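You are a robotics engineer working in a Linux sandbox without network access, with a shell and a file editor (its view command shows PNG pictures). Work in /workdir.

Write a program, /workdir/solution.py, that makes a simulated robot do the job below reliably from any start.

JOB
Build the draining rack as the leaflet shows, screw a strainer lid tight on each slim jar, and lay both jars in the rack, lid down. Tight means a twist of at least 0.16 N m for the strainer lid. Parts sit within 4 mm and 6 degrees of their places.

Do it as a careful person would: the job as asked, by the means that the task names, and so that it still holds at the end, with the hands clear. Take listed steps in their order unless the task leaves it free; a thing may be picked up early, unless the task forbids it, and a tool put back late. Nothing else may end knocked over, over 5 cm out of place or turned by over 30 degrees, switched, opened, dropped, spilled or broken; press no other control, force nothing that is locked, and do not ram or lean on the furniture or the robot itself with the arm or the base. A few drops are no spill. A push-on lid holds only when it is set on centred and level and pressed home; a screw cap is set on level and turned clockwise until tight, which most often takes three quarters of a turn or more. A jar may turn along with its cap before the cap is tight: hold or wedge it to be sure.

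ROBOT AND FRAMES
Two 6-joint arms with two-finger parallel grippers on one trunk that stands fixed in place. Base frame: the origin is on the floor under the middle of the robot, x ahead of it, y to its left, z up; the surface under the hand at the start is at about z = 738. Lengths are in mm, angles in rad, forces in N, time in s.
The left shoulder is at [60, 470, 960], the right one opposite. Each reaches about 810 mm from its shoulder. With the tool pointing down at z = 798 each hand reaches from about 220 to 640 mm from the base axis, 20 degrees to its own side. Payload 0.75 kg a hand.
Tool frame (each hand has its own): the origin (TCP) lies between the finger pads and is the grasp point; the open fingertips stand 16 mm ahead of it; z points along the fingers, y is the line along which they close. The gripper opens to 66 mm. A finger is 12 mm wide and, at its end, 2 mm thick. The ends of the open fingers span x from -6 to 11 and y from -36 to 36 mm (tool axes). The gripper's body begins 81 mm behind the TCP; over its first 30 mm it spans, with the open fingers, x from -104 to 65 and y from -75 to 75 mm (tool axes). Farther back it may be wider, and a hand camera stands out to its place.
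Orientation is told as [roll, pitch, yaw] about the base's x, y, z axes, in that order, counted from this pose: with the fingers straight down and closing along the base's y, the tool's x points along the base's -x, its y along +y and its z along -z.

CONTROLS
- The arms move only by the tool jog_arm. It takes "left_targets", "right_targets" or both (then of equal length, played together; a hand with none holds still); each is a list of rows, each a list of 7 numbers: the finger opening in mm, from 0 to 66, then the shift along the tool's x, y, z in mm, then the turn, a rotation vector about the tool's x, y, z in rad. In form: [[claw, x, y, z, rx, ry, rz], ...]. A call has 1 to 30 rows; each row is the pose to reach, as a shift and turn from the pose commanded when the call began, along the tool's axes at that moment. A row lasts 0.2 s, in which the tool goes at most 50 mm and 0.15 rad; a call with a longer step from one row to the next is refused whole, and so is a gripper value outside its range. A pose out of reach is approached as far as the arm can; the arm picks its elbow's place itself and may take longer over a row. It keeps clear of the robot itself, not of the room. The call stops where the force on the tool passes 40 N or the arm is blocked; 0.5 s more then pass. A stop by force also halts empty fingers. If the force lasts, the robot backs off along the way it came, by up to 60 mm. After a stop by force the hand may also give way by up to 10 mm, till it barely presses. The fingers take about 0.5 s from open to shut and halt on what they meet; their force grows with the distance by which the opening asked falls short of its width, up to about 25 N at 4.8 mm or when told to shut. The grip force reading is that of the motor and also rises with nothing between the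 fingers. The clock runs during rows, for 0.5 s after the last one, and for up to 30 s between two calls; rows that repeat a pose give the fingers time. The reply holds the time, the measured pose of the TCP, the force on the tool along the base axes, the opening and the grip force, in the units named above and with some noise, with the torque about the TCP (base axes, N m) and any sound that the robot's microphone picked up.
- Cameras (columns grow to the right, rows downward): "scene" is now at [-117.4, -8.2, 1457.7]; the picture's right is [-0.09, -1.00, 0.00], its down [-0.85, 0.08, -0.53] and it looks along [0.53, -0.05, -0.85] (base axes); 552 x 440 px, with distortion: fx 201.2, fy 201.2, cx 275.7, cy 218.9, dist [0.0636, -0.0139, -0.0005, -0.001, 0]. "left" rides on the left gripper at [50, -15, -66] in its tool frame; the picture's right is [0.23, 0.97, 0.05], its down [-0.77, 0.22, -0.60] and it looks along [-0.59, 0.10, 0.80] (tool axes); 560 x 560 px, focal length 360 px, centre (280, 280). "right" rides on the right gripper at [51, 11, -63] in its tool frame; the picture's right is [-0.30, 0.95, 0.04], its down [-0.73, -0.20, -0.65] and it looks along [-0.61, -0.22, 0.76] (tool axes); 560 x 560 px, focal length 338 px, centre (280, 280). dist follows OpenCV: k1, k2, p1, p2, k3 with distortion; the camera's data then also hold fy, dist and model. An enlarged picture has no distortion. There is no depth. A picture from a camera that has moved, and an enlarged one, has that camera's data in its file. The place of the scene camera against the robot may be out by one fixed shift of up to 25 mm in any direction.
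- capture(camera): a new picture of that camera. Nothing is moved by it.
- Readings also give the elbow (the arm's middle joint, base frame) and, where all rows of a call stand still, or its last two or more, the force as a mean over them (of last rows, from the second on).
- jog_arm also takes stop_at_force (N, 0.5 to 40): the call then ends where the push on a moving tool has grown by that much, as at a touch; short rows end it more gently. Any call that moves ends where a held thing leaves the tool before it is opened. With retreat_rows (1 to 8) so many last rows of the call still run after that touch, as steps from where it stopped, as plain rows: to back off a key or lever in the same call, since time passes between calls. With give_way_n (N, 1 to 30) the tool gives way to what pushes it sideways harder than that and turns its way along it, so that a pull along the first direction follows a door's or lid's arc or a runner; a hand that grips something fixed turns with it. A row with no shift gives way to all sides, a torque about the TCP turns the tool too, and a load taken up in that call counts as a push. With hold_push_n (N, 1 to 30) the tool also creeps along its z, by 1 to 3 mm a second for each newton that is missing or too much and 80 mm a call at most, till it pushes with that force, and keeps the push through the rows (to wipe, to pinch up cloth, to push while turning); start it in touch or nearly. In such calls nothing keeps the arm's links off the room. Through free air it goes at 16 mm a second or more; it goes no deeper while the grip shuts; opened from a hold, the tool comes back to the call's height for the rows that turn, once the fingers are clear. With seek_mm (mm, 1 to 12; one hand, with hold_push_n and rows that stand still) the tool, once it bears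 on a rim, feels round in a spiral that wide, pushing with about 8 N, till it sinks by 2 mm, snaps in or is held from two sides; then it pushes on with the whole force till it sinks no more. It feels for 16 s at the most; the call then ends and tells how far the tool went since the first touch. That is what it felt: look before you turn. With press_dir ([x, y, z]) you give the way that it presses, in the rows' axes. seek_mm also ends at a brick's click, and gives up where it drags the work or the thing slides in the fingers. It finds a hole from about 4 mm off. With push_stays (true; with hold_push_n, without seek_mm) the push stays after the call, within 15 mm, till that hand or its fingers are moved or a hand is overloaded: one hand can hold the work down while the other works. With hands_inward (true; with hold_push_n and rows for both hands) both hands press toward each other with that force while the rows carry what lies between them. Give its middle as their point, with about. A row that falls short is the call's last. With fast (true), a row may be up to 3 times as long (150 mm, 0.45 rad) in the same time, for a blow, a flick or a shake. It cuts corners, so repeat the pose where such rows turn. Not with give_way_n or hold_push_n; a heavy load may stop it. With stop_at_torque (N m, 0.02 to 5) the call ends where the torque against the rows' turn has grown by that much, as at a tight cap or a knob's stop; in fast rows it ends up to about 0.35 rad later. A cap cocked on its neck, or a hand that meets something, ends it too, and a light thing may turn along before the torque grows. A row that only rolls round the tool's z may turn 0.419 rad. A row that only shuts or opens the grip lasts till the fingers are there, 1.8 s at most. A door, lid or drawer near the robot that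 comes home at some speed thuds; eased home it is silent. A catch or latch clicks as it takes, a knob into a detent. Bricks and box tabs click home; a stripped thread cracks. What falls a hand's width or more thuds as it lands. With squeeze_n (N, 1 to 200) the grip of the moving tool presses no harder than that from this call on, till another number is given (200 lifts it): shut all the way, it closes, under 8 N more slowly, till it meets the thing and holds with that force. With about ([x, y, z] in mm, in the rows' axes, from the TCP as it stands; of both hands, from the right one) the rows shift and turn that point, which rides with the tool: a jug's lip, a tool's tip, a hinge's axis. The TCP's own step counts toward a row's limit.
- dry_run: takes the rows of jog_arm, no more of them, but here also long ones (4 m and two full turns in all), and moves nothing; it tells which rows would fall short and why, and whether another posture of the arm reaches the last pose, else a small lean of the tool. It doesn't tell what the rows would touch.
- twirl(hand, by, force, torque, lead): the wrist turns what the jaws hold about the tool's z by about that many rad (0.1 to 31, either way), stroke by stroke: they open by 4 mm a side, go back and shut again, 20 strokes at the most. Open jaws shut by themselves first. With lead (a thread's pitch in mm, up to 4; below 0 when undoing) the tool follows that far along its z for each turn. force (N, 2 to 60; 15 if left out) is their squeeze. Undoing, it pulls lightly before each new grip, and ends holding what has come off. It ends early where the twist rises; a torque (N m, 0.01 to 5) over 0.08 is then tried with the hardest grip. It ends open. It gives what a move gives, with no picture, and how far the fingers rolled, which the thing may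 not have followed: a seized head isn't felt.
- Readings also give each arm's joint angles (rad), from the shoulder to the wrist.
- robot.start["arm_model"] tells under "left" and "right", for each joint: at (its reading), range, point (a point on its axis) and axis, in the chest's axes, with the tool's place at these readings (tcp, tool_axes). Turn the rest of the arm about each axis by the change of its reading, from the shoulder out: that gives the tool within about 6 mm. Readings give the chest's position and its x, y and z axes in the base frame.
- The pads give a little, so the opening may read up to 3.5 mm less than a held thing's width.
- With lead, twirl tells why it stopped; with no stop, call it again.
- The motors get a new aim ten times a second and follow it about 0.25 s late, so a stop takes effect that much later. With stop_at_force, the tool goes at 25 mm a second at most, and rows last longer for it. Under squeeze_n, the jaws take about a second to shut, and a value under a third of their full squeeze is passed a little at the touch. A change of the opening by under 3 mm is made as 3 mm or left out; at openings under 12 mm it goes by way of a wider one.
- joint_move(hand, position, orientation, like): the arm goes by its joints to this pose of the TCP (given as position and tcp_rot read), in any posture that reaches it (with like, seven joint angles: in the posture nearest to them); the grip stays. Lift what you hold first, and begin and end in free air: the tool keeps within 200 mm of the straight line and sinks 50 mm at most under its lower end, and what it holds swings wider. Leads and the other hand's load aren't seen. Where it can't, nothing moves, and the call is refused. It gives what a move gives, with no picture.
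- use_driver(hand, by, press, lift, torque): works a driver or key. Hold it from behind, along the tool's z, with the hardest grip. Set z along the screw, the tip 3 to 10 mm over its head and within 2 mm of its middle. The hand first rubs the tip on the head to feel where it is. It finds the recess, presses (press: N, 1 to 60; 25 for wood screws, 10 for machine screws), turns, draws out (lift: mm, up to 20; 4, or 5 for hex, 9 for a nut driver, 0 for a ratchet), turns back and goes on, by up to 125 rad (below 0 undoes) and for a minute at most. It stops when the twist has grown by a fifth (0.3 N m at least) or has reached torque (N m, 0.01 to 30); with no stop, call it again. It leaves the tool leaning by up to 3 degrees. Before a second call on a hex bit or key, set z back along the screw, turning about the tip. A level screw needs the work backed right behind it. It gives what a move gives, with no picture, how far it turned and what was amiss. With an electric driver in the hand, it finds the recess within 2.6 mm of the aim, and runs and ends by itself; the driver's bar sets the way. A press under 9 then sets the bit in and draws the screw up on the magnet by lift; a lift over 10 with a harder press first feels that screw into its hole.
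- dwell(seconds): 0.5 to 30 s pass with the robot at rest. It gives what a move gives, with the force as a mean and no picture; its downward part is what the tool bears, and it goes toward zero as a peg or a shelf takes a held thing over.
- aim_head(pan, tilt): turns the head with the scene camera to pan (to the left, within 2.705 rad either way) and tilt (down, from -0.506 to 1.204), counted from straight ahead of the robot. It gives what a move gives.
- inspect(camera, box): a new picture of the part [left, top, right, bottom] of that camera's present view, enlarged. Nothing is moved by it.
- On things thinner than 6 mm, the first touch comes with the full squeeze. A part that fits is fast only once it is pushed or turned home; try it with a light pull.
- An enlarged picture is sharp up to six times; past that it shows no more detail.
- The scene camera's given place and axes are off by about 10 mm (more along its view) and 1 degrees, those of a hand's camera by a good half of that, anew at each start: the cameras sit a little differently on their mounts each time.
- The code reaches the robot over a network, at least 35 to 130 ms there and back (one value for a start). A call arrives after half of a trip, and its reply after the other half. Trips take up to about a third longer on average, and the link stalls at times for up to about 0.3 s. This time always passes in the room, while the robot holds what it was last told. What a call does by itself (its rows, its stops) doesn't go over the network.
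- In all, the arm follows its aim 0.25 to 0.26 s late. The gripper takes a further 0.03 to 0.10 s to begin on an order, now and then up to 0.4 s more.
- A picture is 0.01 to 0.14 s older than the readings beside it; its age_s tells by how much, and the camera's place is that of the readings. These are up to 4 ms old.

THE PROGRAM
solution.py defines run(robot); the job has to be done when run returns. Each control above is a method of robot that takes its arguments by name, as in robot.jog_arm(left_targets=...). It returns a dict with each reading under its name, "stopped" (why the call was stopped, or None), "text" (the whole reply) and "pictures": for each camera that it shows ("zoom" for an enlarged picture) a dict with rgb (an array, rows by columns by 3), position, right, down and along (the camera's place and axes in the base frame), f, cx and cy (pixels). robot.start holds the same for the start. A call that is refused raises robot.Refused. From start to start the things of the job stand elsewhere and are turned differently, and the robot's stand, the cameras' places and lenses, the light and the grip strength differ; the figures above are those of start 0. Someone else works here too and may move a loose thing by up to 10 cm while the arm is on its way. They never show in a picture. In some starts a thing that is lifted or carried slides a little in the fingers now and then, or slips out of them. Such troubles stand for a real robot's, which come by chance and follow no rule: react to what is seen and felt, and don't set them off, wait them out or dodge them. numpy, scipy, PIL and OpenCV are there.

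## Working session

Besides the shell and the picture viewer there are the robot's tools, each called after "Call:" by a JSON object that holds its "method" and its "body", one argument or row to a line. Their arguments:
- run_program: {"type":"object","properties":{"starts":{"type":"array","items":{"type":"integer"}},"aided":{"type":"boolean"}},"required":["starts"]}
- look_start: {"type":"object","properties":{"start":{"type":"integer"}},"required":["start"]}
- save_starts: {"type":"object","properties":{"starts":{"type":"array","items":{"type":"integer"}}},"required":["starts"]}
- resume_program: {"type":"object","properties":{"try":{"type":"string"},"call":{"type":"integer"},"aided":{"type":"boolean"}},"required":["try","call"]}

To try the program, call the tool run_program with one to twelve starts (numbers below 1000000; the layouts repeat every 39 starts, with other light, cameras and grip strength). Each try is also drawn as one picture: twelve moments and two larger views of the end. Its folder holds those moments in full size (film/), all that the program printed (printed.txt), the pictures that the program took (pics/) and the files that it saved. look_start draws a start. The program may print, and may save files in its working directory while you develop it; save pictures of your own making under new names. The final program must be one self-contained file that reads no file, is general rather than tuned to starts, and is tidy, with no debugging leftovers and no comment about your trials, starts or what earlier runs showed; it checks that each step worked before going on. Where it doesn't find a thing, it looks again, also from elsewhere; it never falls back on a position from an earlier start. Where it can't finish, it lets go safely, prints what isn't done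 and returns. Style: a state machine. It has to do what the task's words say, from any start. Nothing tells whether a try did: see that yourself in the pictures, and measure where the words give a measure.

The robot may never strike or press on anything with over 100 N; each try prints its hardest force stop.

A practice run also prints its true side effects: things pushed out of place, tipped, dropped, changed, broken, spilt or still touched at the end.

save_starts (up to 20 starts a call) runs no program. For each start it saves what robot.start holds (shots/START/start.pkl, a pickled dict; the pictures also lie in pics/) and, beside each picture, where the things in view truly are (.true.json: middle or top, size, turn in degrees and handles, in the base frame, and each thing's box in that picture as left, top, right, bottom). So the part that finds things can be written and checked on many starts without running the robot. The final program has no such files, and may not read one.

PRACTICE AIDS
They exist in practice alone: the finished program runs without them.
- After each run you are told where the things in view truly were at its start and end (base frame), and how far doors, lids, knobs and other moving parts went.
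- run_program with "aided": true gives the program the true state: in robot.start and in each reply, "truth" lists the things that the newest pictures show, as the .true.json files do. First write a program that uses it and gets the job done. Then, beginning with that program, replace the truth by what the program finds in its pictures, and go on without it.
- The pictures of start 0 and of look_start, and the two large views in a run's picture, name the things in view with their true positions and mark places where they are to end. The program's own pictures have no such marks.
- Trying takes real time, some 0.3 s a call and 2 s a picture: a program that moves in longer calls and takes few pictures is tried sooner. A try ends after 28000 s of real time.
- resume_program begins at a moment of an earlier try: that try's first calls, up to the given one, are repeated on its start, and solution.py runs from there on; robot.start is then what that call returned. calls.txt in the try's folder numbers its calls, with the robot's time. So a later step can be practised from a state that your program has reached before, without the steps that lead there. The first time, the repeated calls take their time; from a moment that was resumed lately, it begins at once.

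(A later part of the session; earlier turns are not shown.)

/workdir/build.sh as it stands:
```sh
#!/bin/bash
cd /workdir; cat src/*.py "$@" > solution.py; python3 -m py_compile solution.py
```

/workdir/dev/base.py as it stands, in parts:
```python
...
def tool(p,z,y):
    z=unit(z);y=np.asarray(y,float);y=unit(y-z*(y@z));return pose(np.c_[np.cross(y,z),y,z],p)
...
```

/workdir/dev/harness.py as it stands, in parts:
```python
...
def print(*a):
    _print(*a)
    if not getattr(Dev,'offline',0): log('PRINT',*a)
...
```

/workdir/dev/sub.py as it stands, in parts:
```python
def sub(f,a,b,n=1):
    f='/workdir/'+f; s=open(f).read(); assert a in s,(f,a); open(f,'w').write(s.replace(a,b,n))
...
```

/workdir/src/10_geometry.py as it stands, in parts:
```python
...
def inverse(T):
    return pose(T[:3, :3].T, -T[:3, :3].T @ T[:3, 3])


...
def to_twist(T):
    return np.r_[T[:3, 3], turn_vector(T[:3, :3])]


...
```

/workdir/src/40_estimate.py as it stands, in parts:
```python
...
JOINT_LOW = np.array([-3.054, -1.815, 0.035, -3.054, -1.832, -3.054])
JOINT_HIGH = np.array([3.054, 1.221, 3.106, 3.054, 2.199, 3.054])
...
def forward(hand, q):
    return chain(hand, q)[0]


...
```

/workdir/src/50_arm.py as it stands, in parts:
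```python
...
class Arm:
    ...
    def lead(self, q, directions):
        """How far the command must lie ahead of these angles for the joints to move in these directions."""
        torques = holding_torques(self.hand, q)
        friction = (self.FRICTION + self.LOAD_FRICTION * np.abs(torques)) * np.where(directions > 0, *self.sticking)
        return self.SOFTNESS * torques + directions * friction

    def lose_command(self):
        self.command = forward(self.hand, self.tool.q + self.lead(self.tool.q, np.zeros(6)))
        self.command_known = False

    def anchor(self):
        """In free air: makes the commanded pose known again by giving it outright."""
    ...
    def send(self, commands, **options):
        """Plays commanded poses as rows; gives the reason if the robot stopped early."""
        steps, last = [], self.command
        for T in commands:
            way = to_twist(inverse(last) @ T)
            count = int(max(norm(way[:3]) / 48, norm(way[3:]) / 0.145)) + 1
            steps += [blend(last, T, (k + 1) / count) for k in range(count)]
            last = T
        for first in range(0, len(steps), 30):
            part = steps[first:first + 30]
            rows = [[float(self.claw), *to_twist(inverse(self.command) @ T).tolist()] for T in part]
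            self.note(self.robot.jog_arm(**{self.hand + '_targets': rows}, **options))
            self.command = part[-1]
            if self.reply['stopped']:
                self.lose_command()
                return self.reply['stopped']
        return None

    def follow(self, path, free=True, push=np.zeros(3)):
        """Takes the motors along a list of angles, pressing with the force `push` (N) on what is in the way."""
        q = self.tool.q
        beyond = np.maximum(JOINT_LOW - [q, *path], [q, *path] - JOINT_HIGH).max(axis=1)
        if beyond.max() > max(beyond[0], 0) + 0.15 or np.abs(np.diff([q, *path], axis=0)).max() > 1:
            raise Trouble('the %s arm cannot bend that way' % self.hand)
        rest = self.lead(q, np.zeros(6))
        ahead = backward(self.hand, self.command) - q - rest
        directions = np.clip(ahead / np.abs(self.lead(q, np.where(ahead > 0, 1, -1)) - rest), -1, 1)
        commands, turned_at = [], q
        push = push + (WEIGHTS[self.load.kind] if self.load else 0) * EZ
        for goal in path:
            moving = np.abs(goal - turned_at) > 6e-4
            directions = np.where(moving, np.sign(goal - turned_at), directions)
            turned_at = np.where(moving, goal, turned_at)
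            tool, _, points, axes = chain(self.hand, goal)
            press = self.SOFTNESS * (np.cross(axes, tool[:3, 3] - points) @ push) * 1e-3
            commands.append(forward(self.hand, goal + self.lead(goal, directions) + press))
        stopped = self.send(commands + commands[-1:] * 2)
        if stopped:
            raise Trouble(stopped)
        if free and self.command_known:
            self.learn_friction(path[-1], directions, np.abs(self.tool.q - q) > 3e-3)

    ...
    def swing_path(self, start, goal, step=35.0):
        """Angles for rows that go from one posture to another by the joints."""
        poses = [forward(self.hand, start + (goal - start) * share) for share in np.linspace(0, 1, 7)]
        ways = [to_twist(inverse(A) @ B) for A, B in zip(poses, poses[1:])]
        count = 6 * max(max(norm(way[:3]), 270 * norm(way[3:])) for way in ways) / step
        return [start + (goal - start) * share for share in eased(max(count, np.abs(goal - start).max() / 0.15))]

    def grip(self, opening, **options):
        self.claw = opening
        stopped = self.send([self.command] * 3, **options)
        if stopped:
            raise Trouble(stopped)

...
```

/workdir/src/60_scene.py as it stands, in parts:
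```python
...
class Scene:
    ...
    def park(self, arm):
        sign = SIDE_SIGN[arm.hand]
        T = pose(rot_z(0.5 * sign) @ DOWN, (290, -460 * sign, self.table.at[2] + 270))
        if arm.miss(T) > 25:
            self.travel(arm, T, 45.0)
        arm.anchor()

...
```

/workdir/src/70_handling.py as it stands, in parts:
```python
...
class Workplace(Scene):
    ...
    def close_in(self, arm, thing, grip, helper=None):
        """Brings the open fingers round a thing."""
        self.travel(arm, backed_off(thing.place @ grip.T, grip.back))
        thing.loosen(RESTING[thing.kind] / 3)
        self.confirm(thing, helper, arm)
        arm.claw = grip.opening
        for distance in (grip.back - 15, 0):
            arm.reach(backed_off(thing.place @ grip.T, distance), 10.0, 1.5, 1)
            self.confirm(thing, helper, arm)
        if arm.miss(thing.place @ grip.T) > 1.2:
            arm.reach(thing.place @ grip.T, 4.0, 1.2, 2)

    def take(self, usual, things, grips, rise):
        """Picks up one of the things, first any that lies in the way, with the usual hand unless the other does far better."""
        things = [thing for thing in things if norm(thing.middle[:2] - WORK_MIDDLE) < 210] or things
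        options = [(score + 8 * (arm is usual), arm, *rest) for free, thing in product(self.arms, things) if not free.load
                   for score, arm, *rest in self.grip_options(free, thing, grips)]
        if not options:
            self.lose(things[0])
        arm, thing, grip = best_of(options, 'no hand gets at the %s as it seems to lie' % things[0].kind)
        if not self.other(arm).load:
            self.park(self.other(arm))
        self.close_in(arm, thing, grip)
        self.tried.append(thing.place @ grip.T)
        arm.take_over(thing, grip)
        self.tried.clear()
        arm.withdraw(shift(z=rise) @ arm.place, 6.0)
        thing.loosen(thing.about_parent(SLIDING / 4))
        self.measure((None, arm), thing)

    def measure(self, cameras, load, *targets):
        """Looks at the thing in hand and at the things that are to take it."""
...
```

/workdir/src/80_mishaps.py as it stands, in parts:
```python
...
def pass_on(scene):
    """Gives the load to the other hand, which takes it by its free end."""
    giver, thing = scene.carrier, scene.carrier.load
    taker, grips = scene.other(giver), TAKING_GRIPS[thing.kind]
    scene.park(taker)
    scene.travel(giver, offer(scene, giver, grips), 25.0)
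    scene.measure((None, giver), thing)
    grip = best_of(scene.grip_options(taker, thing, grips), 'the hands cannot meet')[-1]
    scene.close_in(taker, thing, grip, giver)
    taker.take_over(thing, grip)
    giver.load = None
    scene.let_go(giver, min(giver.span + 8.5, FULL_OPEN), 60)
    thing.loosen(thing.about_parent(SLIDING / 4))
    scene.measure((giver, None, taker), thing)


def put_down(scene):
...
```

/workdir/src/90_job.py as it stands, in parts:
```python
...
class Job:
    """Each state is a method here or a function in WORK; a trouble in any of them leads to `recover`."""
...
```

```bash
cd /workdir && ./py dev/rd.py 028_start78 left 712 730;  ./lg.sh 028_start78 690 740 'STATE|PRINT' | tr '\n' ' '; ./py dev/rd.py 024_start39 left 660 680; cat > /tmp/e.py <<'E'
from sub import sub, between
f='src/50_arm.py'
sub(f,'''            if self.reply['stopped']:
                self.lose_command()
                return self.reply['stopped']
''','''            if self.reply['stopped'] or 'out of reach' in self.reply['text']:
                self.lose_command()
                return self.reply['stopped'] or 'the %s hand fell short' % self.hand
''')
sub(f,'''            commands.append(forward(self.hand, goal + self.lead(goal, directions) + press))
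''','''            led = goal + self.lead(goal, directions) + press
            commands.append(forward(self.hand, np.clip(led, JOINT_LOW + 0.003, JOINT_HIGH - 0.003)))
''')
f='src/70_handling.py'
sub(f,'''        self.tried.append(thing.place @ grip.T)
        arm.take_over''','''        arm.take_over''')
sub(f,'''        """Brings the open fingers round a thing."""
''','''        """Brings the open fingers round a thing."""
        self.tried.append(thing.place @ grip.T)
''')
sub('src/80_mishaps.py','''    scene.measure((giver, None, taker), thing)
''','''    scene.measure((giver, None, taker), thing)
    scene.park(giver)
''')
E
./py /tmp/e.py; grep -n "send(" src/*
```

```text
723 30 229.7 28.7 988.4 F 5.0 -12.1 2.0 M 0.1 0.13 -0.04 w 65.7 q 1.23 0.85 0.55 -0.07 2.2 2.89 
724 1 229.7 28.9 988.1 F 4.5 -11.7 2.7 M 0.12 0.11 -0.01 w 65.7 q 1.23 0.84 0.55 -0.07 2.2 2.89 
[696] STATE lay_jar [719] STATE check [722] STATE finish [731] PRINT The rack is built, and both jars lie in it with their lids tight. 660 18 307.7 -9.2 850.7 F -1.7 0.8 -0.6 M 0.12 0.02 -0.07 w 54.8 q 0.83 1.23 0.47 0.84 1.9 1.03 
664 9 306.5 -9.3 841.1 F 0.7 -1.2 -0.9 M 0.08 0.06 -0.1 w 54.8 q 0.83 1.23 0.5 0.84 1.87 1.0 
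668 8 305.1 -8.4 834.5 F -5.0 7.0 -0.5 M -0.04 0.03 -0.03 w 54.8 q 0.83 1.23 0.52 0.84 1.86 0.99 
672 3 305.8 -9.4 835.4 F -2.3 2.7 1.7 M -0.01 -0.07 0.05 w 65.8 q 0.83 1.23 0.51 0.84 1.86 0.99 
673 12 303.5 2.3 908.2 F 4.0 -3.2 -2.3 M -0.02 -0.07 0.07 w 65.8 q 0.82 1.04 0.64 0.85 1.9 1.03 
680 20 281.6 468.6 1008.4 F 4.5 -0.5 0.3 M -0.05 0.1 -0.01 w 65.8 q -0.04 -0.43 2.17 0.05 1.42 -0.48 
src/50_arm.py:82:    def send(self, commands, **options):
src/50_arm.py:119:        stopped = self.send(commands + commands[-1:] * 2)
src/50_arm.py:192:        stopped = self.send([self.command] * 3, **options)
```

```bash
cd /workdir && cat > /tmp/x.py <<'E'
def run(robot):
    job=Job(robot);sc=job.scene
    print([j['range'] for j in robot.start['arm_model']['left']['joints']] if 'joints' in robot.start['arm_model']['left'] else robot.start['arm_model']['left'])
    for a in sc.arms:
        a.anchor();sc.park(a)
    for a in sc.arms:
      for j,lim,base in ((1,JOINT_HIGH,[.3,1.0,.35,.2,.6,0]),(4,JOINT_HIGH,[.3,0,.9,.2,1.9,0]),(5,JOINT_HIGH,[.3,0,1.5,.2,1.5,2.7]),(5,JOINT_LOW,[.3,0,1.5,.2,1.5,-2.7]),(3,JOINT_HIGH,[.3,0,1.5,2.7,1.0,0])):
        base=np.array(base,float);a.follow(a.swing_path(a.tool.q,base))
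        rows=[]
        for m in np.linspace(.06,-.02,17):
            q=base.copy();q[j]=lim[j]-np.sign(lim[j])*m
            rows.append([66,*to_twist(inverse(a.command)@forward(a.hand,q)).tolist()])
        print(a.hand,j,robot.dry_run(**{a.hand+'_targets':rows})['text'][:130].replace('\n',' '))
      sc.park(a)
E
./build.sh /tmp/x.py
```

```text
(no output)
```

Call:
{"method": "run_program", "body": {
  "starts": [1],
  "aided": true
}}

```text
start 1: the program ran to its end; ended at 104 s after 32 calls; force stops 0; side effects: none; picture: runs/035_start1/film.png
truly, at the start (base frame, mm): rack base middle [510.0, -45.0, 751.0], turned 173.0 degrees; rack rail middle [461.0, 211.0, 768.0], turned -9.0 degrees; rack rail middle [516.0, 203.0, 768.0], turned -23.0 degrees; rack rail middle [570.0, 195.0, 768.0], turned -9.0 degrees; rack side middle [492.0, -432.0, 800.0], turned 85.0 degrees; slim jar middle [536.0, -263.0, 803.0], turned -91.0 degrees; rack side middle [489.0, -477.0, 800.0], turned 85.0 degrees; slim jar middle [543.0, -384.0, 803.0], turned 131.0 degrees; strainer lid middle [450.0, -276.0, 757.0], turned 179.0 degrees; strainer lid middle [437.0, -377.0, 757.0], turned -95.0 degrees; jar board middle [498.0, -363.0, 752.0], turned -95.0 degrees; rail board middle [515.0, 203.0, 755.0], turned -99.0 degrees
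truly, at the end (base frame, mm): rack base middle [510.0, -45.0, 751.0], turned 173.0 degrees; rack rail middle [461.0, 211.0, 768.0], turned -9.0 degrees; rack rail middle [516.0, 203.0, 768.0], turned -23.0 degrees; rack rail middle [570.0, 195.0, 768.0], turned -9.0 degrees; rack side middle [492.0, -432.0, 800.0], turned 85.0 degrees; slim jar middle [536.0, -263.0, 803.0], turned -91.0 degrees; rack side middle [489.0, -477.0, 800.0], turned 85.0 degrees; slim jar middle [543.0, -384.0, 803.0], turned 131.0 degrees; strainer lid middle [450.0, -276.0, 757.0], turned 179.0 degrees; strainer lid middle [437.0, -377.0, 757.0], turned -95.0 degrees; jar board middle [498.0, -363.0, 752.0], turned -95.0 degrees; rail board middle [515.0, 203.0, 755.0], turned -99.0 degrees
{'at': [1.12329, 0.66008, 0.00017, 0.80599, -0.00017, 1.69437, 1.11771], 'range': [[-3.05433, 3.05433], [-1.81514, 1.22173], [0.0, 0.0], [0.03491, 3.10669], [-3.05433, 3.05433], [-1.8326, 2.19911], [-3.05433, 3.05433]], 'point': [[60.0, 470.0, -48.1], [60.0, 470.0, 0.0], [60.0, 470.0, 0.0], [160.0, 261.7, 200.5], [246.0, 82.4, 221.4], [289.1, -7.2, 231.8], [288.2, -5.4, 127.1]], 'axis': [[0.0, 0.0, -1.0], [0.9015, 0.4327, 0.0], [0.0, 0.0, 0.0], [0.9015, 0.4327, 0.0], [-0.4303, 0.8966, -0.1045], [0.9015, 0.4327, 0.0002], [0.008, -0.017, 0.9998]], 'slides': [False, False, False, False, False, False, False], 'tcp': [287.5, -3.8, 32.1], 'tool_axes': [[-1.0, 0.0047, 0.0072], [0.0048, 0.9998, 0.017], [-0.0072, 0.017, -0.9998]]}
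left 1 every row is in reach
left 4 every row is in reach
left 5 every row is in reach
left 5 every row is in reach
left 3 every row is in reach
right 1 every row is in reach
right 4 every row is in reach
right 5 every row is in reach
right 5 every row is in reach
right 3 every row is in reach
```

```bash
cd /workdir && grep -n "close_in\|take_over" src/*; cat src/72_base.py src/76_rails.py
```

```text
src/50_arm.py:166:    def take_over(self, thing, grip):
src/70_handling.py:65:    def close_in(self, arm, thing, grip, helper=None):
src/70_handling.py:88:        self.close_in(arm, thing, grip)
src/70_handling.py:89:        arm.take_over(thing, grip)
src/72_base.py:102:    scene.close_in(arm, base, Grip(grip, hold.width, hold.width + 16, 55))
src/78_jars.py:71:    scene.close_in(scene.left, jar, grip, scene.right)
src/78_jars.py:72:    scene.left.take_over(jar, grip)
src/80_mishaps.py:28:    scene.close_in(taker, thing, grip, giver)
src/80_mishaps.py:29:    taker.take_over(thing, grip)
# ---------------------------------------------------------------- drawing the base to where both hands reach it

RACK_PLACE = np.array([286.0, -50.0, np.pi / 2])
BASE_EDGE = np.array([complex(x, y) for x in range(-110, 111, 22) for y in range(-85, 86, 17)
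                      if abs(x) == 110 or abs(y) == 85] + [complex(x, -97) for x in (-30, 0, 30)])
Hold = namedtuple('Hold', 'point closing width lever')  # `lever` is the torque it bears per unit of the base's drag
BASE_HOLDS = ([Hold(complex(x, y), 0, 26.0, 40.0) for x in (-97, 97) for y in (-52, 0, 52)]
              + [Hold(complex(x, y), np.pi / 2, 3.0, 18.0) for x in (-55, 0, 55) for y in (-83.5, 83.5) if x or y > 0]
              + [Hold(-89.5j, np.pi / 2, 15.0, 25.0)])
FRICTION_RADIUS = 75.0


def base_is_placed(scene):
    """Whether the base is near enough to the rack's place; the more it carries, the farther off it may stay."""
    x, y, yaw = flat(scene.base.place) - RACK_PLACE
    leeway = np.inf if scene.all('closed jar') else 2.5 if scene.riders('side') or scene.carrier.load else 1
    return max(abs(x + 1) / 11, abs(y) / 25, abs(wrap(yaw)) / (6 * DEG)) < leeway


class SlidePlan:
    """From every place of the base, the cheapest way to the rack's place: clear of things, with few and easy grips."""
    CELL, FIRST, SHAPE = np.array([15, 15, 7.5 * DEG]), np.array([-1, -9, 0]), (24, 24, 48)
    NEW_GRIP = 120.0

    def __init__(self, scene, rack, grips):
        cells = np.indices(self.SHAPE).reshape(3, -1).T
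        self.places = RACK_PLACE + (cells + self.FIRST) * self.CELL
        self.grips = [None] + grips
        middles, spins, count = self.places[:, :2] @ [1, 1j], np.exp(1j * self.places[:, 2]), len(cells)
        floor = np.stack(np.meshgrid(np.arange(0, 900, 4), np.arange(-500, 500, 4), scene.table.at[2] + [5, RIM_TOP],
                                     indexing='ij'), axis=-1)
        free = np.where(floor[..., 0] > 230, scene.gaps(floor, but=rack), AMPLE).min(axis=-1)
        edge = (middles[:, None] + spins[:, None] * BASE_EDGE + 2 + 502j) / 4
        crowding = 6 * np.maximum(1 - free[edge.real.astype(int), edge.imag.astype(int)].min(axis=1) / 26, 0) ** 2
        links = []
        for layer, (arm, hold) in list(enumerate(self.grips))[1:]:
            spots = middles + spins * hold.point
            reach = np.abs(spots - complex(*SHOULDERS[arm.hand][:2]))
            usable = (reach < 625) & (spots.real > 255) & (crowding < 9)
            for tall in set(scene.all('jar', 'side')) - set(rack):
                usable &= np.abs(spots - complex(*tall.at[:2])) > 100
            here = np.flatnonzero(usable)
            strain = 1 + crowding ** 2 + crowding + np.maximum(reach - 580, 0) / 40
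            links.append((here, layer * count + here, np.full(len(here), self.NEW_GRIP)))
            for step in np.indices((3, 3, 3)).reshape(3, -1).T[:13] - 1:
                there = np.ravel_multi_index((cells[here] + step).T, self.SHAPE, mode=('clip', 'clip', 'wrap'))
                move, angle = complex(*(step * self.CELL)[:2]), step[2] * self.CELL[2]
                length = np.hypot(abs(move), FRICTION_RADIUS * angle)
                offset = spins[here] * np.exp(0.5j * angle) * hold.point
                lever = (FRICTION_RADIUS ** 2 * angle - (offset.conj() * move).imag) / length
                cost = length * (strain[here] + (lever / hold.lever) ** 2)
                valid = usable[there] & (cells[there] - cells[here] == step)[:, :2].all(axis=1)
                links.append((layer * count + here[valid], layer * count + there[valid], cost[valid]))
        starts, ends, costs = map(np.concatenate, zip(*links))
        graph = csr_matrix((costs, (starts, ends)), shape=(len(self.grips) * count,) * 2)
        self.onward = dijkstra(graph, directed=False, indices=self.cell(RACK_PLACE), return_predecessors=True)[1]

    def cell(self, place):
        index = np.round((place - RACK_PLACE) / self.CELL).astype(int) - self.FIRST
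        return np.ravel_multi_index(index, self.SHAPE, mode=('clip', 'clip', 'wrap'))

    def leg(self, place):
        """The next arm and hold, and the places through which they take the base."""
        node, count, route = self.onward[self.cell(place)], len(self.places), []
        if node < 0:
            raise Trouble('no hand gets at the base')
        arm, hold = self.grips[node // count]
        while node >= count:
            route.append(self.places[node % count])
            node = self.onward[node]
        route = np.array([place] + route[1:])
        route[:, 2] = np.unwrap(route[:, 2])
        route[1:-1] = (route[:-2] + route[1:-1] + route[2:]) / 3
        return arm, hold, route


def next_slide(scene, rack):
    """An arm, its hold on the base, the hand's pose there, and the route as far as it gets with that."""
    base, sides = rack[0], scene.riders('side')
    grips = list(product(scene.arms, [hold for hold in BASE_HOLDS if all(abs(side.T[0, 3] - hold.point.real) > 60 for side in sides)]))
    while grips:
        arm, hold, route = SlidePlan(scene, rack, grips).leg(flat(base.place))
        options = []
        for lean, roll in product((0, -0.17, 0.17, -0.35, 0.35), (0, np.pi)):
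            grip = from_above((hold.point.real, hold.point.imag, 9 + 4 * abs(lean)), hold.closing + roll, lean, 16)
            poses = [base.place @ grip @ shift(z=-55)] + [scene.table.place @ standing(*place) @ grip for place in route]
            options.append((scene.passable(arm, poses, hold.width + 16, rack) - 1, grip))
        count, grip = max(options, key=lambda option: option[0])
        if count >= min(len(route), 4):
            return arm, hold, grip, route[:count]
        grips.remove((arm, hold))
    raise Trouble('no hand gets at the base')


def draw_base(scene):
    base, rack = scene.base, [scene.base] + scene.riders('side', 'rail')
    for part in rack[1:]:
        part.hand_over(base)
    for arm in scene.arms:
        scene.park(arm)
    arm, hold, grip, route = next_slide(scene, rack)
    scene.close_in(arm, base, Grip(grip, hold.width, hold.width + 16, 55))
    arm.shut(base, hold.width)
    for stretch in np.array_split(route[1:], (len(route) + 2) // 3) + [route[-1:]]:
        held = standing(*flat(inverse(base.place) @ arm.place @ inverse(grip)), 1.0) @ grip
        poses = [arm.place] + [scene.table.place @ standing(*place) @ held for place in stretch]
        if angle_between(held[:3, 1], grip[:3, 1]) > 22 * DEG or scene.passable(arm, poses, None, rack, 0) < len(poses):
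            break
        arm.follow([arm.tool.motor_angles(blend(A, B, share)) for A, B in zip(poses, poses[1:]) for share in (0.33, 0.67, 1)],
                   free=False)
        base.put(scene.table, standing(*flat(arm.place @ inverse(held))), doubt((5, 5, 0.7), (0.4, 0.4, 3)))
        if not confirmed(scene.look(base, None, arm)):
            raise Trouble('the base did not follow the hand')
    scene.let_go(arm, hold.width + 20, 50)
    base.put(scene.table, standing(*flat(base.place)), 2 * ON_TABLE)
    scene.confirm(base, None)


# ---------------------------------------------------------------- laying the rails into the notches

RAIL_LEANS = np.array([0, -10, 10, -20, 20, -30, 30]) * DEG


def rail_seat(scene, notch):
    """The pose of a rail that lies in this notch of both sides as they stand."""
    y, z = NOTCHES[notch]
    a, b = [apply(side.place, (0, y, z - 0.3)) for side in sorted(scene.all('side'), key=lambda side: side.at[1])]
    return frame((a + b) / 2, EZ, np.cross(EZ, b - a))


def rail_offsets(scene, rail, notch):
    """How far the rail's ends are from their places in a notch."""
    ends = np.array([(-SLOT_X, 0, 0), (SLOT_X, 0, 0)])
    found = apply(inverse(rail_seat(scene, notch)) @ rail.place, ends)
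    return found[np.argsort(found[:, 0])] - ends


def lies_in_notch(scene, rail, notch):
    return (np.abs(rail_offsets(scene, rail, notch)) < (12 if scene.covered(rail) else (8, 2.5, 2.2))).all()


def notched(scene):
    """For each notch, from the lowest up, the rail that has been left in it, or None."""
    return [next((rail for rail in scene.resting('rail') if lies_in_notch(scene, rail, notch)), None)
            for notch in range(len(NOTCHES))]


def rail_grips(scene, arm, place):
    """Grips from above, best in the rod's middle and as deep as the ground under it allows."""
    along = place[:3, 0]
    level = inverse(place) @ frame(place[:3, 3], EZ - along[2] * along, np.cross(EZ, along))
    for x, lean, roll, depth in product((0, -39, 39), RAIL_LEANS, (-np.pi / 2, np.pi / 2), (1, 6)):
        T = level @ pose(rot_x(lean)) @ from_above((x, 0, 0), roll, 0, depth)
        yield Grip(T, WIDTHS['rail'], 24, 55, 0.2 * (place @ T)[1, 0] - abs(x) / 6 - 3 * abs(lean) - 0.9 * depth)


def take_rail(scene):
    scene.take(scene.left, [rail for rail in scene.all('rail') if rail not in notched(scene)], rail_grips, 30)


def lay_rail(scene):
    arm, base, options = scene.carrier, scene.base, []
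    helper, rail, notch = scene.other(arm), arm.load, notched(scene).index(None)
    scene.park(helper)
    for spin, flip in product(np.arange(0, 360, 8) * DEG, (0, np.pi)):
        lie = pose(rot_z(flip) @ rot_x(spin))
        T = arm.bringing(rail_seat(scene, notch) @ shift(z=25) @ lie)
        if T[2, 2] < -0.8 and arm.room(T) > 0.07:
            options.append((min(scene.room(arm, T), 5) + 20 * min(arm.room(T), 0.25) - 10 * T[2, 2] + 0.2 * T[1, 0], lie))
    lie, = best_of(options, 'the hand does not get at the notches')

    def goal(height, aside=(0, 0)):
        seat = rail_seat(scene, notch)
        centring = np.clip(apply(inverse(seat), base.at)[0], -1.5, 1.5)
        return arm.bringing(seat @ shift(centring + aside[0], aside[1], height) @ lie)

    def measure():
        scene.measure((helper, None, arm), rail, base, *scene.all('side'))
        return rail_offsets(scene, rail, notch)

    scene.travel(arm, goal(35))
    scene.watch(helper, apply(rail_seat(scene, notch), (30 * SIDE_SIGN[arm.hand], 0, 0)), 105 * DEG, 35 * DEG)
    for height in (22, 14):
        measure()
        arm.reach(goal(height), 4.0, tries=2)
    off = measure()
    for attempt in range(4):
        arm.line(goal(-1.5, -attempt * np.clip(off.mean(axis=0)[:2], -1, 1)), 3.0, free=False)
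        off = measure()
        if lies_in_notch(scene, rail, notch):
            break
    else:
        raise Trouble('the rail does not go down into its notches')
    arm.line(goal(-0.5), 3.0, free=False)
    scene.let_go(arm, 22, 50, onto=base)
    measure()
```

```bash
cd /workdir && rm -rf runs/*/pics && ./build.sh dev/harness.py && df -h . | tail -1
```

```text
/dev/vda        252G   23G   60G  28% /
```

Call:
{"method": "run_program", "body": {
  "starts": [117,118,119,120,121,122,123,124,125,126,127,128],
  "aided": true
}}

```text
start 117: the program ran to its end; ended at 992 s after 687 calls; force stops 0; side effects: none; picture: runs/036_start117/film.png
truly, at the start (base frame, mm): rack base middle [529.0, -7.0, 749.0], turned -89.0 degrees; rack rail middle [497.0, 246.0, 766.0], turned -2.0 degrees; rack rail middle [551.0, 244.0, 766.0], turned -2.0 degrees; rack rail middle [606.0, 242.0, 766.0], turned -2.0 degrees; rack side middle [546.0, -401.0, 799.0], turned 92.0 degrees; slim jar middle [590.0, -213.0, 801.0], turned -135.0 degrees; rack side middle [560.0, -435.0, 799.0], turned 92.0 degrees; slim jar middle [588.0, -316.0, 801.0], turned -58.0 degrees; strainer lid middle [486.0, -209.0, 755.0], turned -109.0 degrees; strainer lid middle [500.0, -322.0, 755.0], turned -127.0 degrees; jar board middle [555.0, -320.0, 750.0], turned -88.0 degrees
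truly, at the end (base frame, mm): rack base middle [291.0, -53.0, 749.0], turned 91.0 degrees; rack rail middle [327.0, -53.0, 786.0], turned 1.0 degrees; rack rail middle [273.0, -54.0, 803.0], turned 1.0 degrees; rack rail middle [238.0, -54.0, 838.0], turned 1.0 degrees; rack side middle [283.0, 36.0, 797.0], turned 91.0 degrees; slim jar middle [283.0, -13.0, 840.0], turned -120.0 degrees; rack side middle [287.0, -144.0, 797.0], turned 91.0 degrees; slim jar middle [283.0, -90.0, 839.0], turned -12.0 degrees; strainer lid middle [319.0, -89.0, 804.0], turned -37.0 degrees; strainer lid middle [317.0, -13.0, 803.0], turned 144.0 degrees; jar board middle [555.0, -320.0, 750.0], turned -88.0 degrees; rail board middle [554.0, 244.0, 753.0], turned -92.0 degrees
The rack is built, and both jars lie in it with their lids tight.

start 118: the program ran to its end; ended at 1059 s after 727 calls; force stops 0; side effects: none; picture: runs/036_start118/film.png
truly, at the start (base frame, mm): rack base middle [510.0, -45.0, 743.0], turned 173.0 degrees; rack rail middle [461.0, 211.0, 760.0], turned -9.0 degrees; rack rail middle [516.0, 203.0, 760.0], turned -23.0 degrees; rack rail middle [570.0, 195.0, 760.0], turned -9.0 degrees; rack side middle [492.0, -432.0, 792.0], turned 85.0 degrees; slim jar middle [536.0, -263.0, 795.0], turned -91.0 degrees; rack side middle [489.0, -477.0, 792.0], turned 85.0 degrees; slim jar middle [543.0, -384.0, 795.0], turned 131.0 degrees; strainer lid middle [450.0, -276.0, 749.0], turned 179.0 degrees; strainer lid middle [437.0, -377.0, 749.0], turned -95.0 degrees; jar board middle [498.0, -363.0, 744.0], turned -95.0 degrees; rail board middle [515.0, 203.0, 747.0], turned -99.0 degrees
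truly, at the end (base frame, mm): rack base middle [301.0, -51.0, 743.0], turned 89.0 degrees; rack rail middle [284.0, -51.0, 796.0], turned -1.0 degrees; rack rail middle [337.0, -53.0, 779.0], turned -1.0 degrees; rack rail middle [248.0, -50.0, 831.0], turned -1.0 degrees; rack side middle [297.0, 39.0, 790.0], turned 89.0 degrees; slim jar middle [293.0, -89.0, 833.0], turned 20.0 degrees; rack side middle [294.0, -141.0, 790.0], turned 89.0 degrees; slim jar middle [294.0, -13.0, 832.0], turned -37.0 degrees; strainer lid middle [329.0, -13.0, 797.0], turned -156.0 degrees; strainer lid middle [328.0, -89.0, 797.0], turned -69.0 degrees; jar board middle [498.0, -363.0, 744.0], turned -95.0 degrees; rail board middle [516.0, 203.0, 747.0], turned -99.0 degrees
take_lid: the lid is not where it was
The rack is built, and both jars lie in it with their lids tight.

start 119: the program ran to its end; ended at 984 s after 660 calls; force stops 0; side effects: none; picture: runs/036_start119/film.png
truly, at the start (base frame, mm): rack base middle [437.0, -12.0, 753.0], turned 85.0 degrees; rack rail middle [453.0, 250.0, 770.0], turned -1.0 degrees; rack rail middle [508.0, 249.0, 770.0], turned -1.0 degrees; rack rail middle [563.0, 249.0, 770.0], turned 179.0 degrees; rack side middle [527.0, -356.0, 802.0], turned 95.0 degrees; slim jar middle [572.0, -196.0, 805.0], turned -105.0 degrees; rack side middle [523.0, -402.0, 802.0], turned -86.0 degrees; slim jar middle [555.0, -288.0, 805.0], turned -17.0 degrees; strainer lid middle [473.0, -232.0, 759.0], turned 76.0 degrees; strainer lid middle [478.0, -314.0, 759.0], turned -3.0 degrees; jar board middle [522.0, -303.0, 754.0], turned -91.0 degrees; rail board middle [507.0, 249.0, 757.0], turned -91.0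 degrees
truly, at the end (base frame, mm): rack base middle [302.0, -45.0, 753.0], turned 91.0 degrees; rack rail middle [338.0, -44.0, 789.0], turned 1.0 degrees; rack rail middle [284.0, -46.0, 806.0], turned 1.0 degrees; rack rail middle [249.0, -46.0, 841.0], turned -179.0 degrees; rack side middle [298.0, -135.0, 800.0], turned 91.0 degrees; slim jar middle [293.0, -5.0, 843.0], turned -146.0 degrees; rack side middle [294.0, 45.0, 800.0], turned 91.0 degrees; slim jar middle [295.0, -85.0, 843.0], turned -41.0 degrees; strainer lid middle [330.0, -84.0, 807.0], turned 171.0 degrees; strainer lid middle [328.0, -4.0, 807.0], turned 41.0 degrees; jar board middle [522.0, -303.0, 754.0], turned -91.0 degrees; rail board middle [507.0, 249.0, 757.0], turned -91.0 degrees
The rack is built, and both jars lie in it with their lids tight.

start 120: the program ran to its end; ended at 1037 s after 683 calls; force stops 0; side effects: none; picture: runs/036_start120/film.png
truly, at the start (base frame, mm): rack base middle [534.0, -78.0, 757.0], turned 0.0 degrees; rack rail middle [484.0, 236.0, 774.0], turned -4.0 degrees; rack rail middle [539.0, 232.0, 774.0], turned -4.0 degrees; rack rail middle [594.0, 229.0, 774.0], turned -4.0 degrees; rack side middle [525.0, -392.0, 806.0], turned 98.0 degrees; slim jar middle [525.0, -228.0, 809.0], turned 97.0 degrees; rack side middle [507.0, -441.0, 806.0], turned 93.0 degrees; slim jar middle [547.0, -304.0, 809.0], turned -164.0 degrees; strainer lid middle [430.0, -250.0, 763.0], turned 166.0 degrees; strainer lid middle [456.0, -331.0, 763.0], turned -92.0 degrees; jar board middle [497.0, -340.0, 758.0], turned -83.0 degrees; rail board middle [538.0, 232.0, 761.0], turned -94.0 degrees
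truly, at the end (base frame, mm): rack base middle [300.0, -49.0, 757.0], turned 91.0 degrees; rack rail middle [336.0, -49.0, 793.0], turned 1.0 degrees; rack rail middle [282.0, -49.0, 810.0], turned 1.0 degrees; rack rail middle [247.0, -49.0, 845.0], turned 1.0 degrees; rack side middle [293.0, 41.0, 804.0], turned 91.0 degrees; slim jar middle [292.0, -10.0, 847.0], turned 4.0 degrees; rack side middle [295.0, -139.0, 804.0], turned 91.0 degrees; slim jar middle [292.0, -87.0, 846.0], turned 111.0 degrees; strainer lid middle [328.0, -87.0, 811.0], turned 88.0 degrees; strainer lid middle [327.0, -10.0, 811.0], turned 114.0 degrees; jar board middle [497.0, -340.0, 758.0], turned -83.0 degrees; rail board middle [539.0, 232.0, 761.0], turned -94.0 degrees
The rack is built, and both jars lie in it with their lids tight.

start 121: the program ran to its end; ended at 1140 s after 739 calls; force stops 0; side effects: none; picture: runs/036_start121/film.png
truly, at the start (base frame, mm): rack base middle [450.0, -3.0, 741.0], turned -77.0 degrees; rack rail middle [392.0, 263.0, 758.0], turned 9.0 degrees; rack rail middle [446.0, 271.0, 758.0], turned 9.0 degrees; rack rail middle [500.0, 280.0, 758.0], turned 9.0 degrees; rack side middle [503.0, -384.0, 790.0], turned 83.0 degrees; slim jar middle [549.0, -211.0, 793.0], turned 126.0 degrees; rack side middle [485.0, -400.0, 790.0], turned 82.0 degrees; slim jar middle [528.0, -321.0, 793.0], turned -70.0 degrees; strainer lid middle [478.0, -197.0, 747.0], turned 53.0 degrees; strainer lid middle [466.0, -289.0, 747.0], turned -106.0 degrees; rail board middle [445.0, 271.0, 745.0], turned -81.0 degrees; jar board middle [506.0, -300.0, 742.0], turned -97.0 degrees; rack leaflet middle [767.0, 37.0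, 864.0], turned -82.0 degrees
truly, at the end (base frame, mm): rack base middle [294.0, -48.0, 741.0], turned 90.0 degrees; rack rail middle [240.0, -48.0, 829.0], turned 0.0 degrees; rack rail middle [275.0, -45.0, 794.0], turned 0.0 degrees; rack rail middle [329.0, -48.0, 777.0], turned 0.0 degrees; rack side middle [287.0, -137.0, 788.0], turned 90.0 degrees; slim jar middle [285.0, -9.0, 831.0], turned -36.0 degrees; rack side middle [288.0, 43.0, 788.0], turned 90.0 degrees; slim jar middle [285.0, -86.0, 831.0], turned -17.0 degrees; strainer lid middle [320.0, -86.0, 796.0], turned 117.0 degrees; strainer lid middle [320.0, -9.0, 795.0], turned 121.0 degrees; rail board middle [447.0, 272.0, 745.0], turned -82.0 degrees; jar board middle [506.0, -300.0, 742.0], turned -97.0 degrees
hold_jar: the jar is not where it was
The rack is built, and both jars lie in it with their lids tight.

start 122: the program ran to its end; ended at 1106 s after 792 calls; force stops 0; side effects: none; picture: runs/036_start122/film.png
truly, at the start (base frame, mm): rack base middle [558.0, -7.0, 759.0], turned -102.0 degrees; rack rail middle [452.0, 274.0, 776.0], turned -15.0 degrees; rack rail middle [505.0, 259.0, 776.0], turned -3.0 degrees; rack rail middle [558.0, 244.0, 776.0], turned -15.0 degrees; rack side middle [565.0, -386.0, 808.0], turned 108.0 degrees; slim jar middle [550.0, -211.0, 811.0], turned -149.0 degrees; rack side middle [569.0, -415.0, 808.0], turned 103.0 degrees; slim jar middle [596.0, -285.0, 811.0], turned -124.0 degrees; strainer lid middle [464.0, -223.0, 765.0], turned 46.0 degrees; strainer lid middle [490.0, -301.0, 765.0], turned 91.0 degrees; rail board middle [504.0, 259.0, 763.0], turned -105.0 degrees; jar board middle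 [543.0, -303.0, 760.0], turned -77.0 degrees
truly, at the end (base frame, mm): rack base middle [288.0, -51.0, 759.0], turned 91.0 degrees; rack rail middle [323.0, -51.0, 795.0], turned 1.0 degrees; rack rail middle [270.0, -53.0, 812.0], turned 1.0 degrees; rack rail middle [234.0, -53.0, 848.0], turned 1.0 degrees; rack side middle [283.0, -142.0, 806.0], turned 91.0 degrees; slim jar middle [280.0, -89.0, 849.0], turned 83.0 degrees; rack side middle [280.0, 38.0, 806.0], turned 91.0 degrees; slim jar middle [278.0, -12.0, 849.0], turned -126.0 degrees; strainer lid middle [315.0, -89.0, 814.0], turned -174.0 degrees; strainer lid middle [314.0, -12.0, 814.0], turned -74.0 degrees; rail board middle [504.0, 259.0, 763.0], turned -105.0 degrees; jar board middle [543.0, -303.0, 760.0], turned -77.0 degrees
The rack is built, and both jars lie in it with their lids tight.

start 123: the program ran to its end; ended at 976 s after 653 calls; force stops 0; side effects: none; picture: runs/036_start123/film.png
truly, at the start (base frame, mm): rack base middle [548.0, -11.0, 757.0], turned 9.0 degrees; rack rail middle [472.0, 274.0, 769.0], turned 157.0 degrees; rack rail middle [550.0, 273.0, 774.0], turned 0.0 degrees; rack rail middle [612.0, 286.0, 769.0], turned 178.0 degrees; rack side middle [586.0, -342.0, 806.0], turned 102.0 degrees; slim jar middle [612.0, -182.0, 809.0], turned -18.0 degrees; rack side middle [606.0, -365.0, 806.0], turned 111.0 degrees; slim jar middle [592.0, -259.0, 809.0], turned -173.0 degrees; strainer lid middle [507.0, -179.0, 763.0], turned 16.0 degrees; strainer lid middle [515.0, -276.0, 763.0], turned 102.0 degrees; jar board middle [572.0, -274.0, 758.0], turned -78.0 degrees; rail board middle [550.0, 273.0, 761.0],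 turned -90.0 degrees
truly, at the end (base frame, mm): rack base middle [301.0, -53.0, 757.0], turned 88.0 degrees; rack rail middle [283.0, -53.0, 810.0], turned 179.0 degrees; rack rail middle [336.0, -55.0, 793.0], turned -1.0 degrees; rack rail middle [247.0, -53.0, 845.0], turned -1.0 degrees; rack side middle [297.0, 37.0, 804.0], turned 88.0 degrees; slim jar middle [294.0, -13.0, 847.0], turned 115.0 degrees; rack side middle [292.0, -143.0, 804.0], turned 88.0 degrees; slim jar middle [291.0, -92.0, 847.0], turned 103.0 degrees; strainer lid middle [327.0, -93.0, 811.0], turned -130.0 degrees; strainer lid middle [329.0, -14.0, 811.0], turned -75.0 degrees; rail board middle [562.0, 270.0, 761.0], turned -92.0 degrees; jar board middle [572.0, -274.0, 758.0], turned -78.0 degrees
The rack is built, and both jars lie in it with their lids tight.

start 124: the program ran to its end; ended at 981 s after 669 calls; force stops 0; side effects: none; picture: runs/036_start124/film.png
truly, at the start (base frame, mm): rack base middle [424.0, -46.0, 743.0], turned 180.0 degrees; rack rail middle [510.0, 239.0, 760.0], turned 2.0 degrees; rack rail middle [565.0, 240.0, 760.0], turned 2.0 degrees; rack rail middle [620.0, 242.0, 760.0], turned 2.0 degrees; rack side middle [551.0, -389.0, 792.0], turned 90.0 degrees; slim jar middle [604.0, -214.0, 795.0], turned -103.0 degrees; rack side middle [551.0, -434.0, 792.0], turned 90.0 degrees; slim jar middle [589.0, -305.0, 795.0], turned -4.0 degrees; strainer lid middle [505.0, -247.0, 749.0], turned -131.0 degrees; strainer lid middle [513.0, -332.0, 749.0], turned 21.0 degrees; jar board middle [551.0, -319.0, 744.0], turned -90.0 degrees
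truly, at the end (base frame, mm): rack base middle [287.0, -54.0, 743.0], turned 91.0 degrees; rack rail middle [323.0, -55.0, 779.0], turned 1.0 degrees; rack rail middle [269.0, -55.0, 796.0], turned 1.0 degrees; rack rail middle [234.0, -55.0, 831.0], turned 1.0 degrees; rack side middle [280.0, 36.0, 790.0], turned 91.0 degrees; slim jar middle [279.0, -14.0, 833.0], turned -147.0 degrees; rack side middle [282.0, -144.0, 790.0], turned 91.0 degrees; slim jar middle [279.0, -92.0, 833.0], turned -73.0 degrees; strainer lid middle [315.0, -92.0, 797.0], turned -21.0 degrees; strainer lid middle [314.0, -13.0, 797.0], turned 3.0 degrees; jar board middle [551.0, -319.0, 744.0], turned -90.0 degrees; rail board middle [565.0, 241.0, 747.0], turned -89.0 degrees
The rack is built, and both jars lie in it with their lids tight.

start 125: the program ran to its end; ended at 1180 s after 828 calls; force stops 0; side effects: none; picture: runs/036_start125/film.png
truly, at the start (base frame, mm): rack base middle [517.0, -23.0, 758.0], turned -99.0 degrees; rack rail middle [517.0, 237.0, 775.0], turned -1.0 degrees; rack rail middle [572.0, 236.0, 775.0], turned -1.0 degrees; rack rail middle [627.0, 236.0, 775.0], turned -1.0 degrees; rack side middle [577.0, -389.0, 807.0], turned 94.0 degrees; slim jar middle [606.0, -200.0, 810.0], turned -138.0 degrees; rack side middle [571.0, -421.0, 807.0], turned 91.0 degrees; slim jar middle [629.0, -307.0, 810.0], turned 150.0 degrees; strainer lid middle [506.0, -221.0, 764.0], turned 78.0 degrees; strainer lid middle [518.0, -331.0, 764.0], turned 152.0 degrees; jar board middle [570.0, -306.0, 759.0], turned -89.0 degrees
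truly, at the end (base frame, mm): rack base middle [301.0, -48.0, 758.0], turned 91.0 degrees; rack rail middle [337.0, -50.0, 794.0], turned 0.0 degrees; rack rail middle [283.0, -49.0, 811.0], turned 0.0 degrees; rack rail middle [248.0, -49.0, 846.0], turned -180.0 degrees; rack side middle [294.0, 42.0, 805.0], turned 91.0 degrees; slim jar middle [293.0, -87.0, 848.0], turned 78.0 degrees; rack side middle [296.0, -138.0, 805.0], turned 91.0 degrees; slim jar middle [293.0, -10.0, 848.0], turned -58.0 degrees; strainer lid middle [329.0, -87.0, 813.0], turned -176.0 degrees; strainer lid middle [328.0, -9.0, 812.0], turned -120.0 degrees; jar board middle [570.0, -306.0, 759.0], turned -89.0 degrees; rail board middle [572.0, 236.0, 762.0], turned -91.0 degrees
lay_jar: the jar does not go down into its bay
The rack is built, and both jars lie in it with their lids tight.

start 126: the program ran to its end; ended at 1020 s after 688 calls; force stops 0; side effects: none; picture: runs/036_start126/film.png
truly, at the start (base frame, mm): rack base middle [545.0, -9.0, 748.0], turned -9.0 degrees; rack rail middle [470.0, 289.0, 765.0], turned -18.0 degrees; rack rail middle [522.0, 272.0, 765.0], turned -18.0 degrees; rack rail middle [574.0, 256.0, 765.0], turned -18.0 degrees; rack side middle [493.0, -368.0, 797.0], turned 81.0 degrees; slim jar middle [554.0, -223.0, 800.0], turned 28.0 degrees; rack side middle [510.0, -399.0, 797.0], turned 72.0 degrees; slim jar middle [530.0, -309.0, 800.0], turned 133.0 degrees; strainer lid middle [463.0, -189.0, 754.0], turned 101.0 degrees; strainer lid middle [452.0, -269.0, 754.0], turned 24.0 degrees; jar board middle [504.0, -299.0, 749.0], turned -99.0 degrees; rail board middle [521.0, 273.0, 752.0],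 turned -108.0 degrees
truly, at the end (base frame, mm): rack base middle [298.0, -47.0, 748.0], turned 90.0 degrees; rack rail middle [333.0, -49.0, 784.0], turned 0.0 degrees; rack rail middle [279.0, -48.0, 801.0], turned 0.0 degrees; rack rail middle [244.0, -48.0, 836.0], turned 0.0 degrees; rack side middle [292.0, 41.0, 795.0], turned 90.0 degrees; slim jar middle [289.0, -9.0, 838.0], turned 79.0 degrees; rack side middle [290.0, -138.0, 795.0], turned 90.0 degrees; slim jar middle [289.0, -85.0, 838.0], turned 151.0 degrees; strainer lid middle [324.0, -86.0, 803.0], turned 101.0 degrees; strainer lid middle [325.0, -9.0, 803.0], turned 8.0 degrees; jar board middle [504.0, -299.0, 749.0], turned -99.0 degrees; rail board middle [522.0, 273.0, 752.0], turned -108.0 degrees
The rack is built, and both jars lie in it with their lids tight.

start 127: the program ran to its end; ended at 1050 s after 713 calls; force stops 0; side effects: none; picture: runs/036_start127/film.png
truly, at the start (base frame, mm): rack base middle [538.0, 40.0, 749.0], turned -85.0 degrees; rack rail middle [462.0, 296.0, 766.0], turned -177.0 degrees; rack rail middle [517.0, 299.0, 766.0], turned -165.0 degrees; rack rail middle [572.0, 302.0, 766.0], turned 3.0 degrees; rack side middle [547.0, -344.0, 799.0], turned 89.0 degrees; slim jar middle [592.0, -193.0, 801.0], turned 176.0 degrees; rack side middle [525.0, -377.0, 799.0], turned 91.0 degrees; slim jar middle [580.0, -297.0, 801.0], turned 27.0 degrees; strainer lid middle [506.0, -196.0, 755.0], turned 23.0 degrees; strainer lid middle [500.0, -293.0, 755.0], turned -175.0 degrees; jar board middle [548.0, -274.0, 750.0], turned -91.0 degrees; rail board middle [517.0, 299.0, 753.0], turned -87.0 degrees
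truly, at the end (base frame, mm): rack base middle [296.0, -45.0, 749.0], turned 92.0 degrees; rack rail middle [332.0, -44.0, 785.0], turned 179.0 degrees; rack rail middle [278.0, -45.0, 802.0], turned -178.0 degrees; rack rail middle [243.0, -48.0, 838.0], turned 2.0 degrees; rack side middle [294.0, -135.0, 797.0], turned 92.0 degrees; slim jar middle [286.0, -6.0, 839.0], turned -79.0 degrees; rack side middle [287.0, 44.0, 797.0], turned 92.0 degrees; slim jar middle [290.0, -84.0, 839.0], turned -87.0 degrees; strainer lid middle [325.0, -83.0, 804.0], turned -135.0 degrees; strainer lid middle [322.0, -4.0, 804.0], turned -151.0 degrees; rail board middle [517.0, 299.0, 753.0], turned -87.0 degrees; jar board middle [548.0, -274.0, 750.0], turned -91.0 degrees
The rack is built, and both jars lie in it with their lids tight.

start 128: the program ran to its end; ended at 1034 s after 727 calls; force stops 1, the hardest at 50 N; side effects: none; picture: runs/036_start128/film.png
truly, at the start (base frame, mm): rack base middle [450.0, 41.0, 743.0], turned -176.0 degrees; rack rail middle [477.0, 320.0, 760.0], turned 2.0 degrees; rack rail middle [532.0, 322.0, 760.0], turned 2.0 degrees; rack rail middle [587.0, 324.0, 760.0], turned 2.0 degrees; rack side middle [591.0, -292.0, 792.0], turned 111.0 degrees; slim jar middle [573.0, -92.0, 795.0], turned 177.0 degrees; rack side middle [599.0, -322.0, 792.0], turned 108.0 degrees; slim jar middle [601.0, -210.0, 795.0], turned 25.0 degrees; strainer lid middle [508.0, -129.0, 749.0], turned -107.0 degrees; strainer lid middle [530.0, -221.0, 749.0], turned -89.0 degrees; jar board middle [563.0, -213.0, 744.0], turned -72.0 degrees; rail board middle [532.0, 322.0, 747.0], turned -88.0 degrees
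truly, at the end (base frame, mm): rack base middle [296.0, -52.0, 743.0], turned 89.0 degrees; rack rail middle [331.0, -53.0, 779.0], turned -1.0 degrees; rack rail middle [278.0, -52.0, 796.0], turned -1.0 degrees; rack rail middle [243.0, -51.0, 831.0], turned -1.0 degrees; rack side middle [292.0, 39.0, 790.0], turned 89.0 degrees; slim jar middle [288.0, -13.0, 833.0], turned -77.0 degrees; rack side middle [288.0, -142.0, 790.0], turned 89.0 degrees; slim jar middle [287.0, -91.0, 833.0], turned -96.0 degrees; strainer lid middle [324.0, -14.0, 797.0], turned 114.0 degrees; strainer lid middle [322.0, -91.0, 797.0], turned -67.0 degrees; rail board middle [529.0, 322.0, 747.0], turned -88.0 degrees
put_down: stopped in row 5 (right hand): the force on the tool passed its limit at 50 N (the readings are from after the stop); the commanded pose is now the measured one
The rack is built, and both jars lie in it with their lids tight.
```

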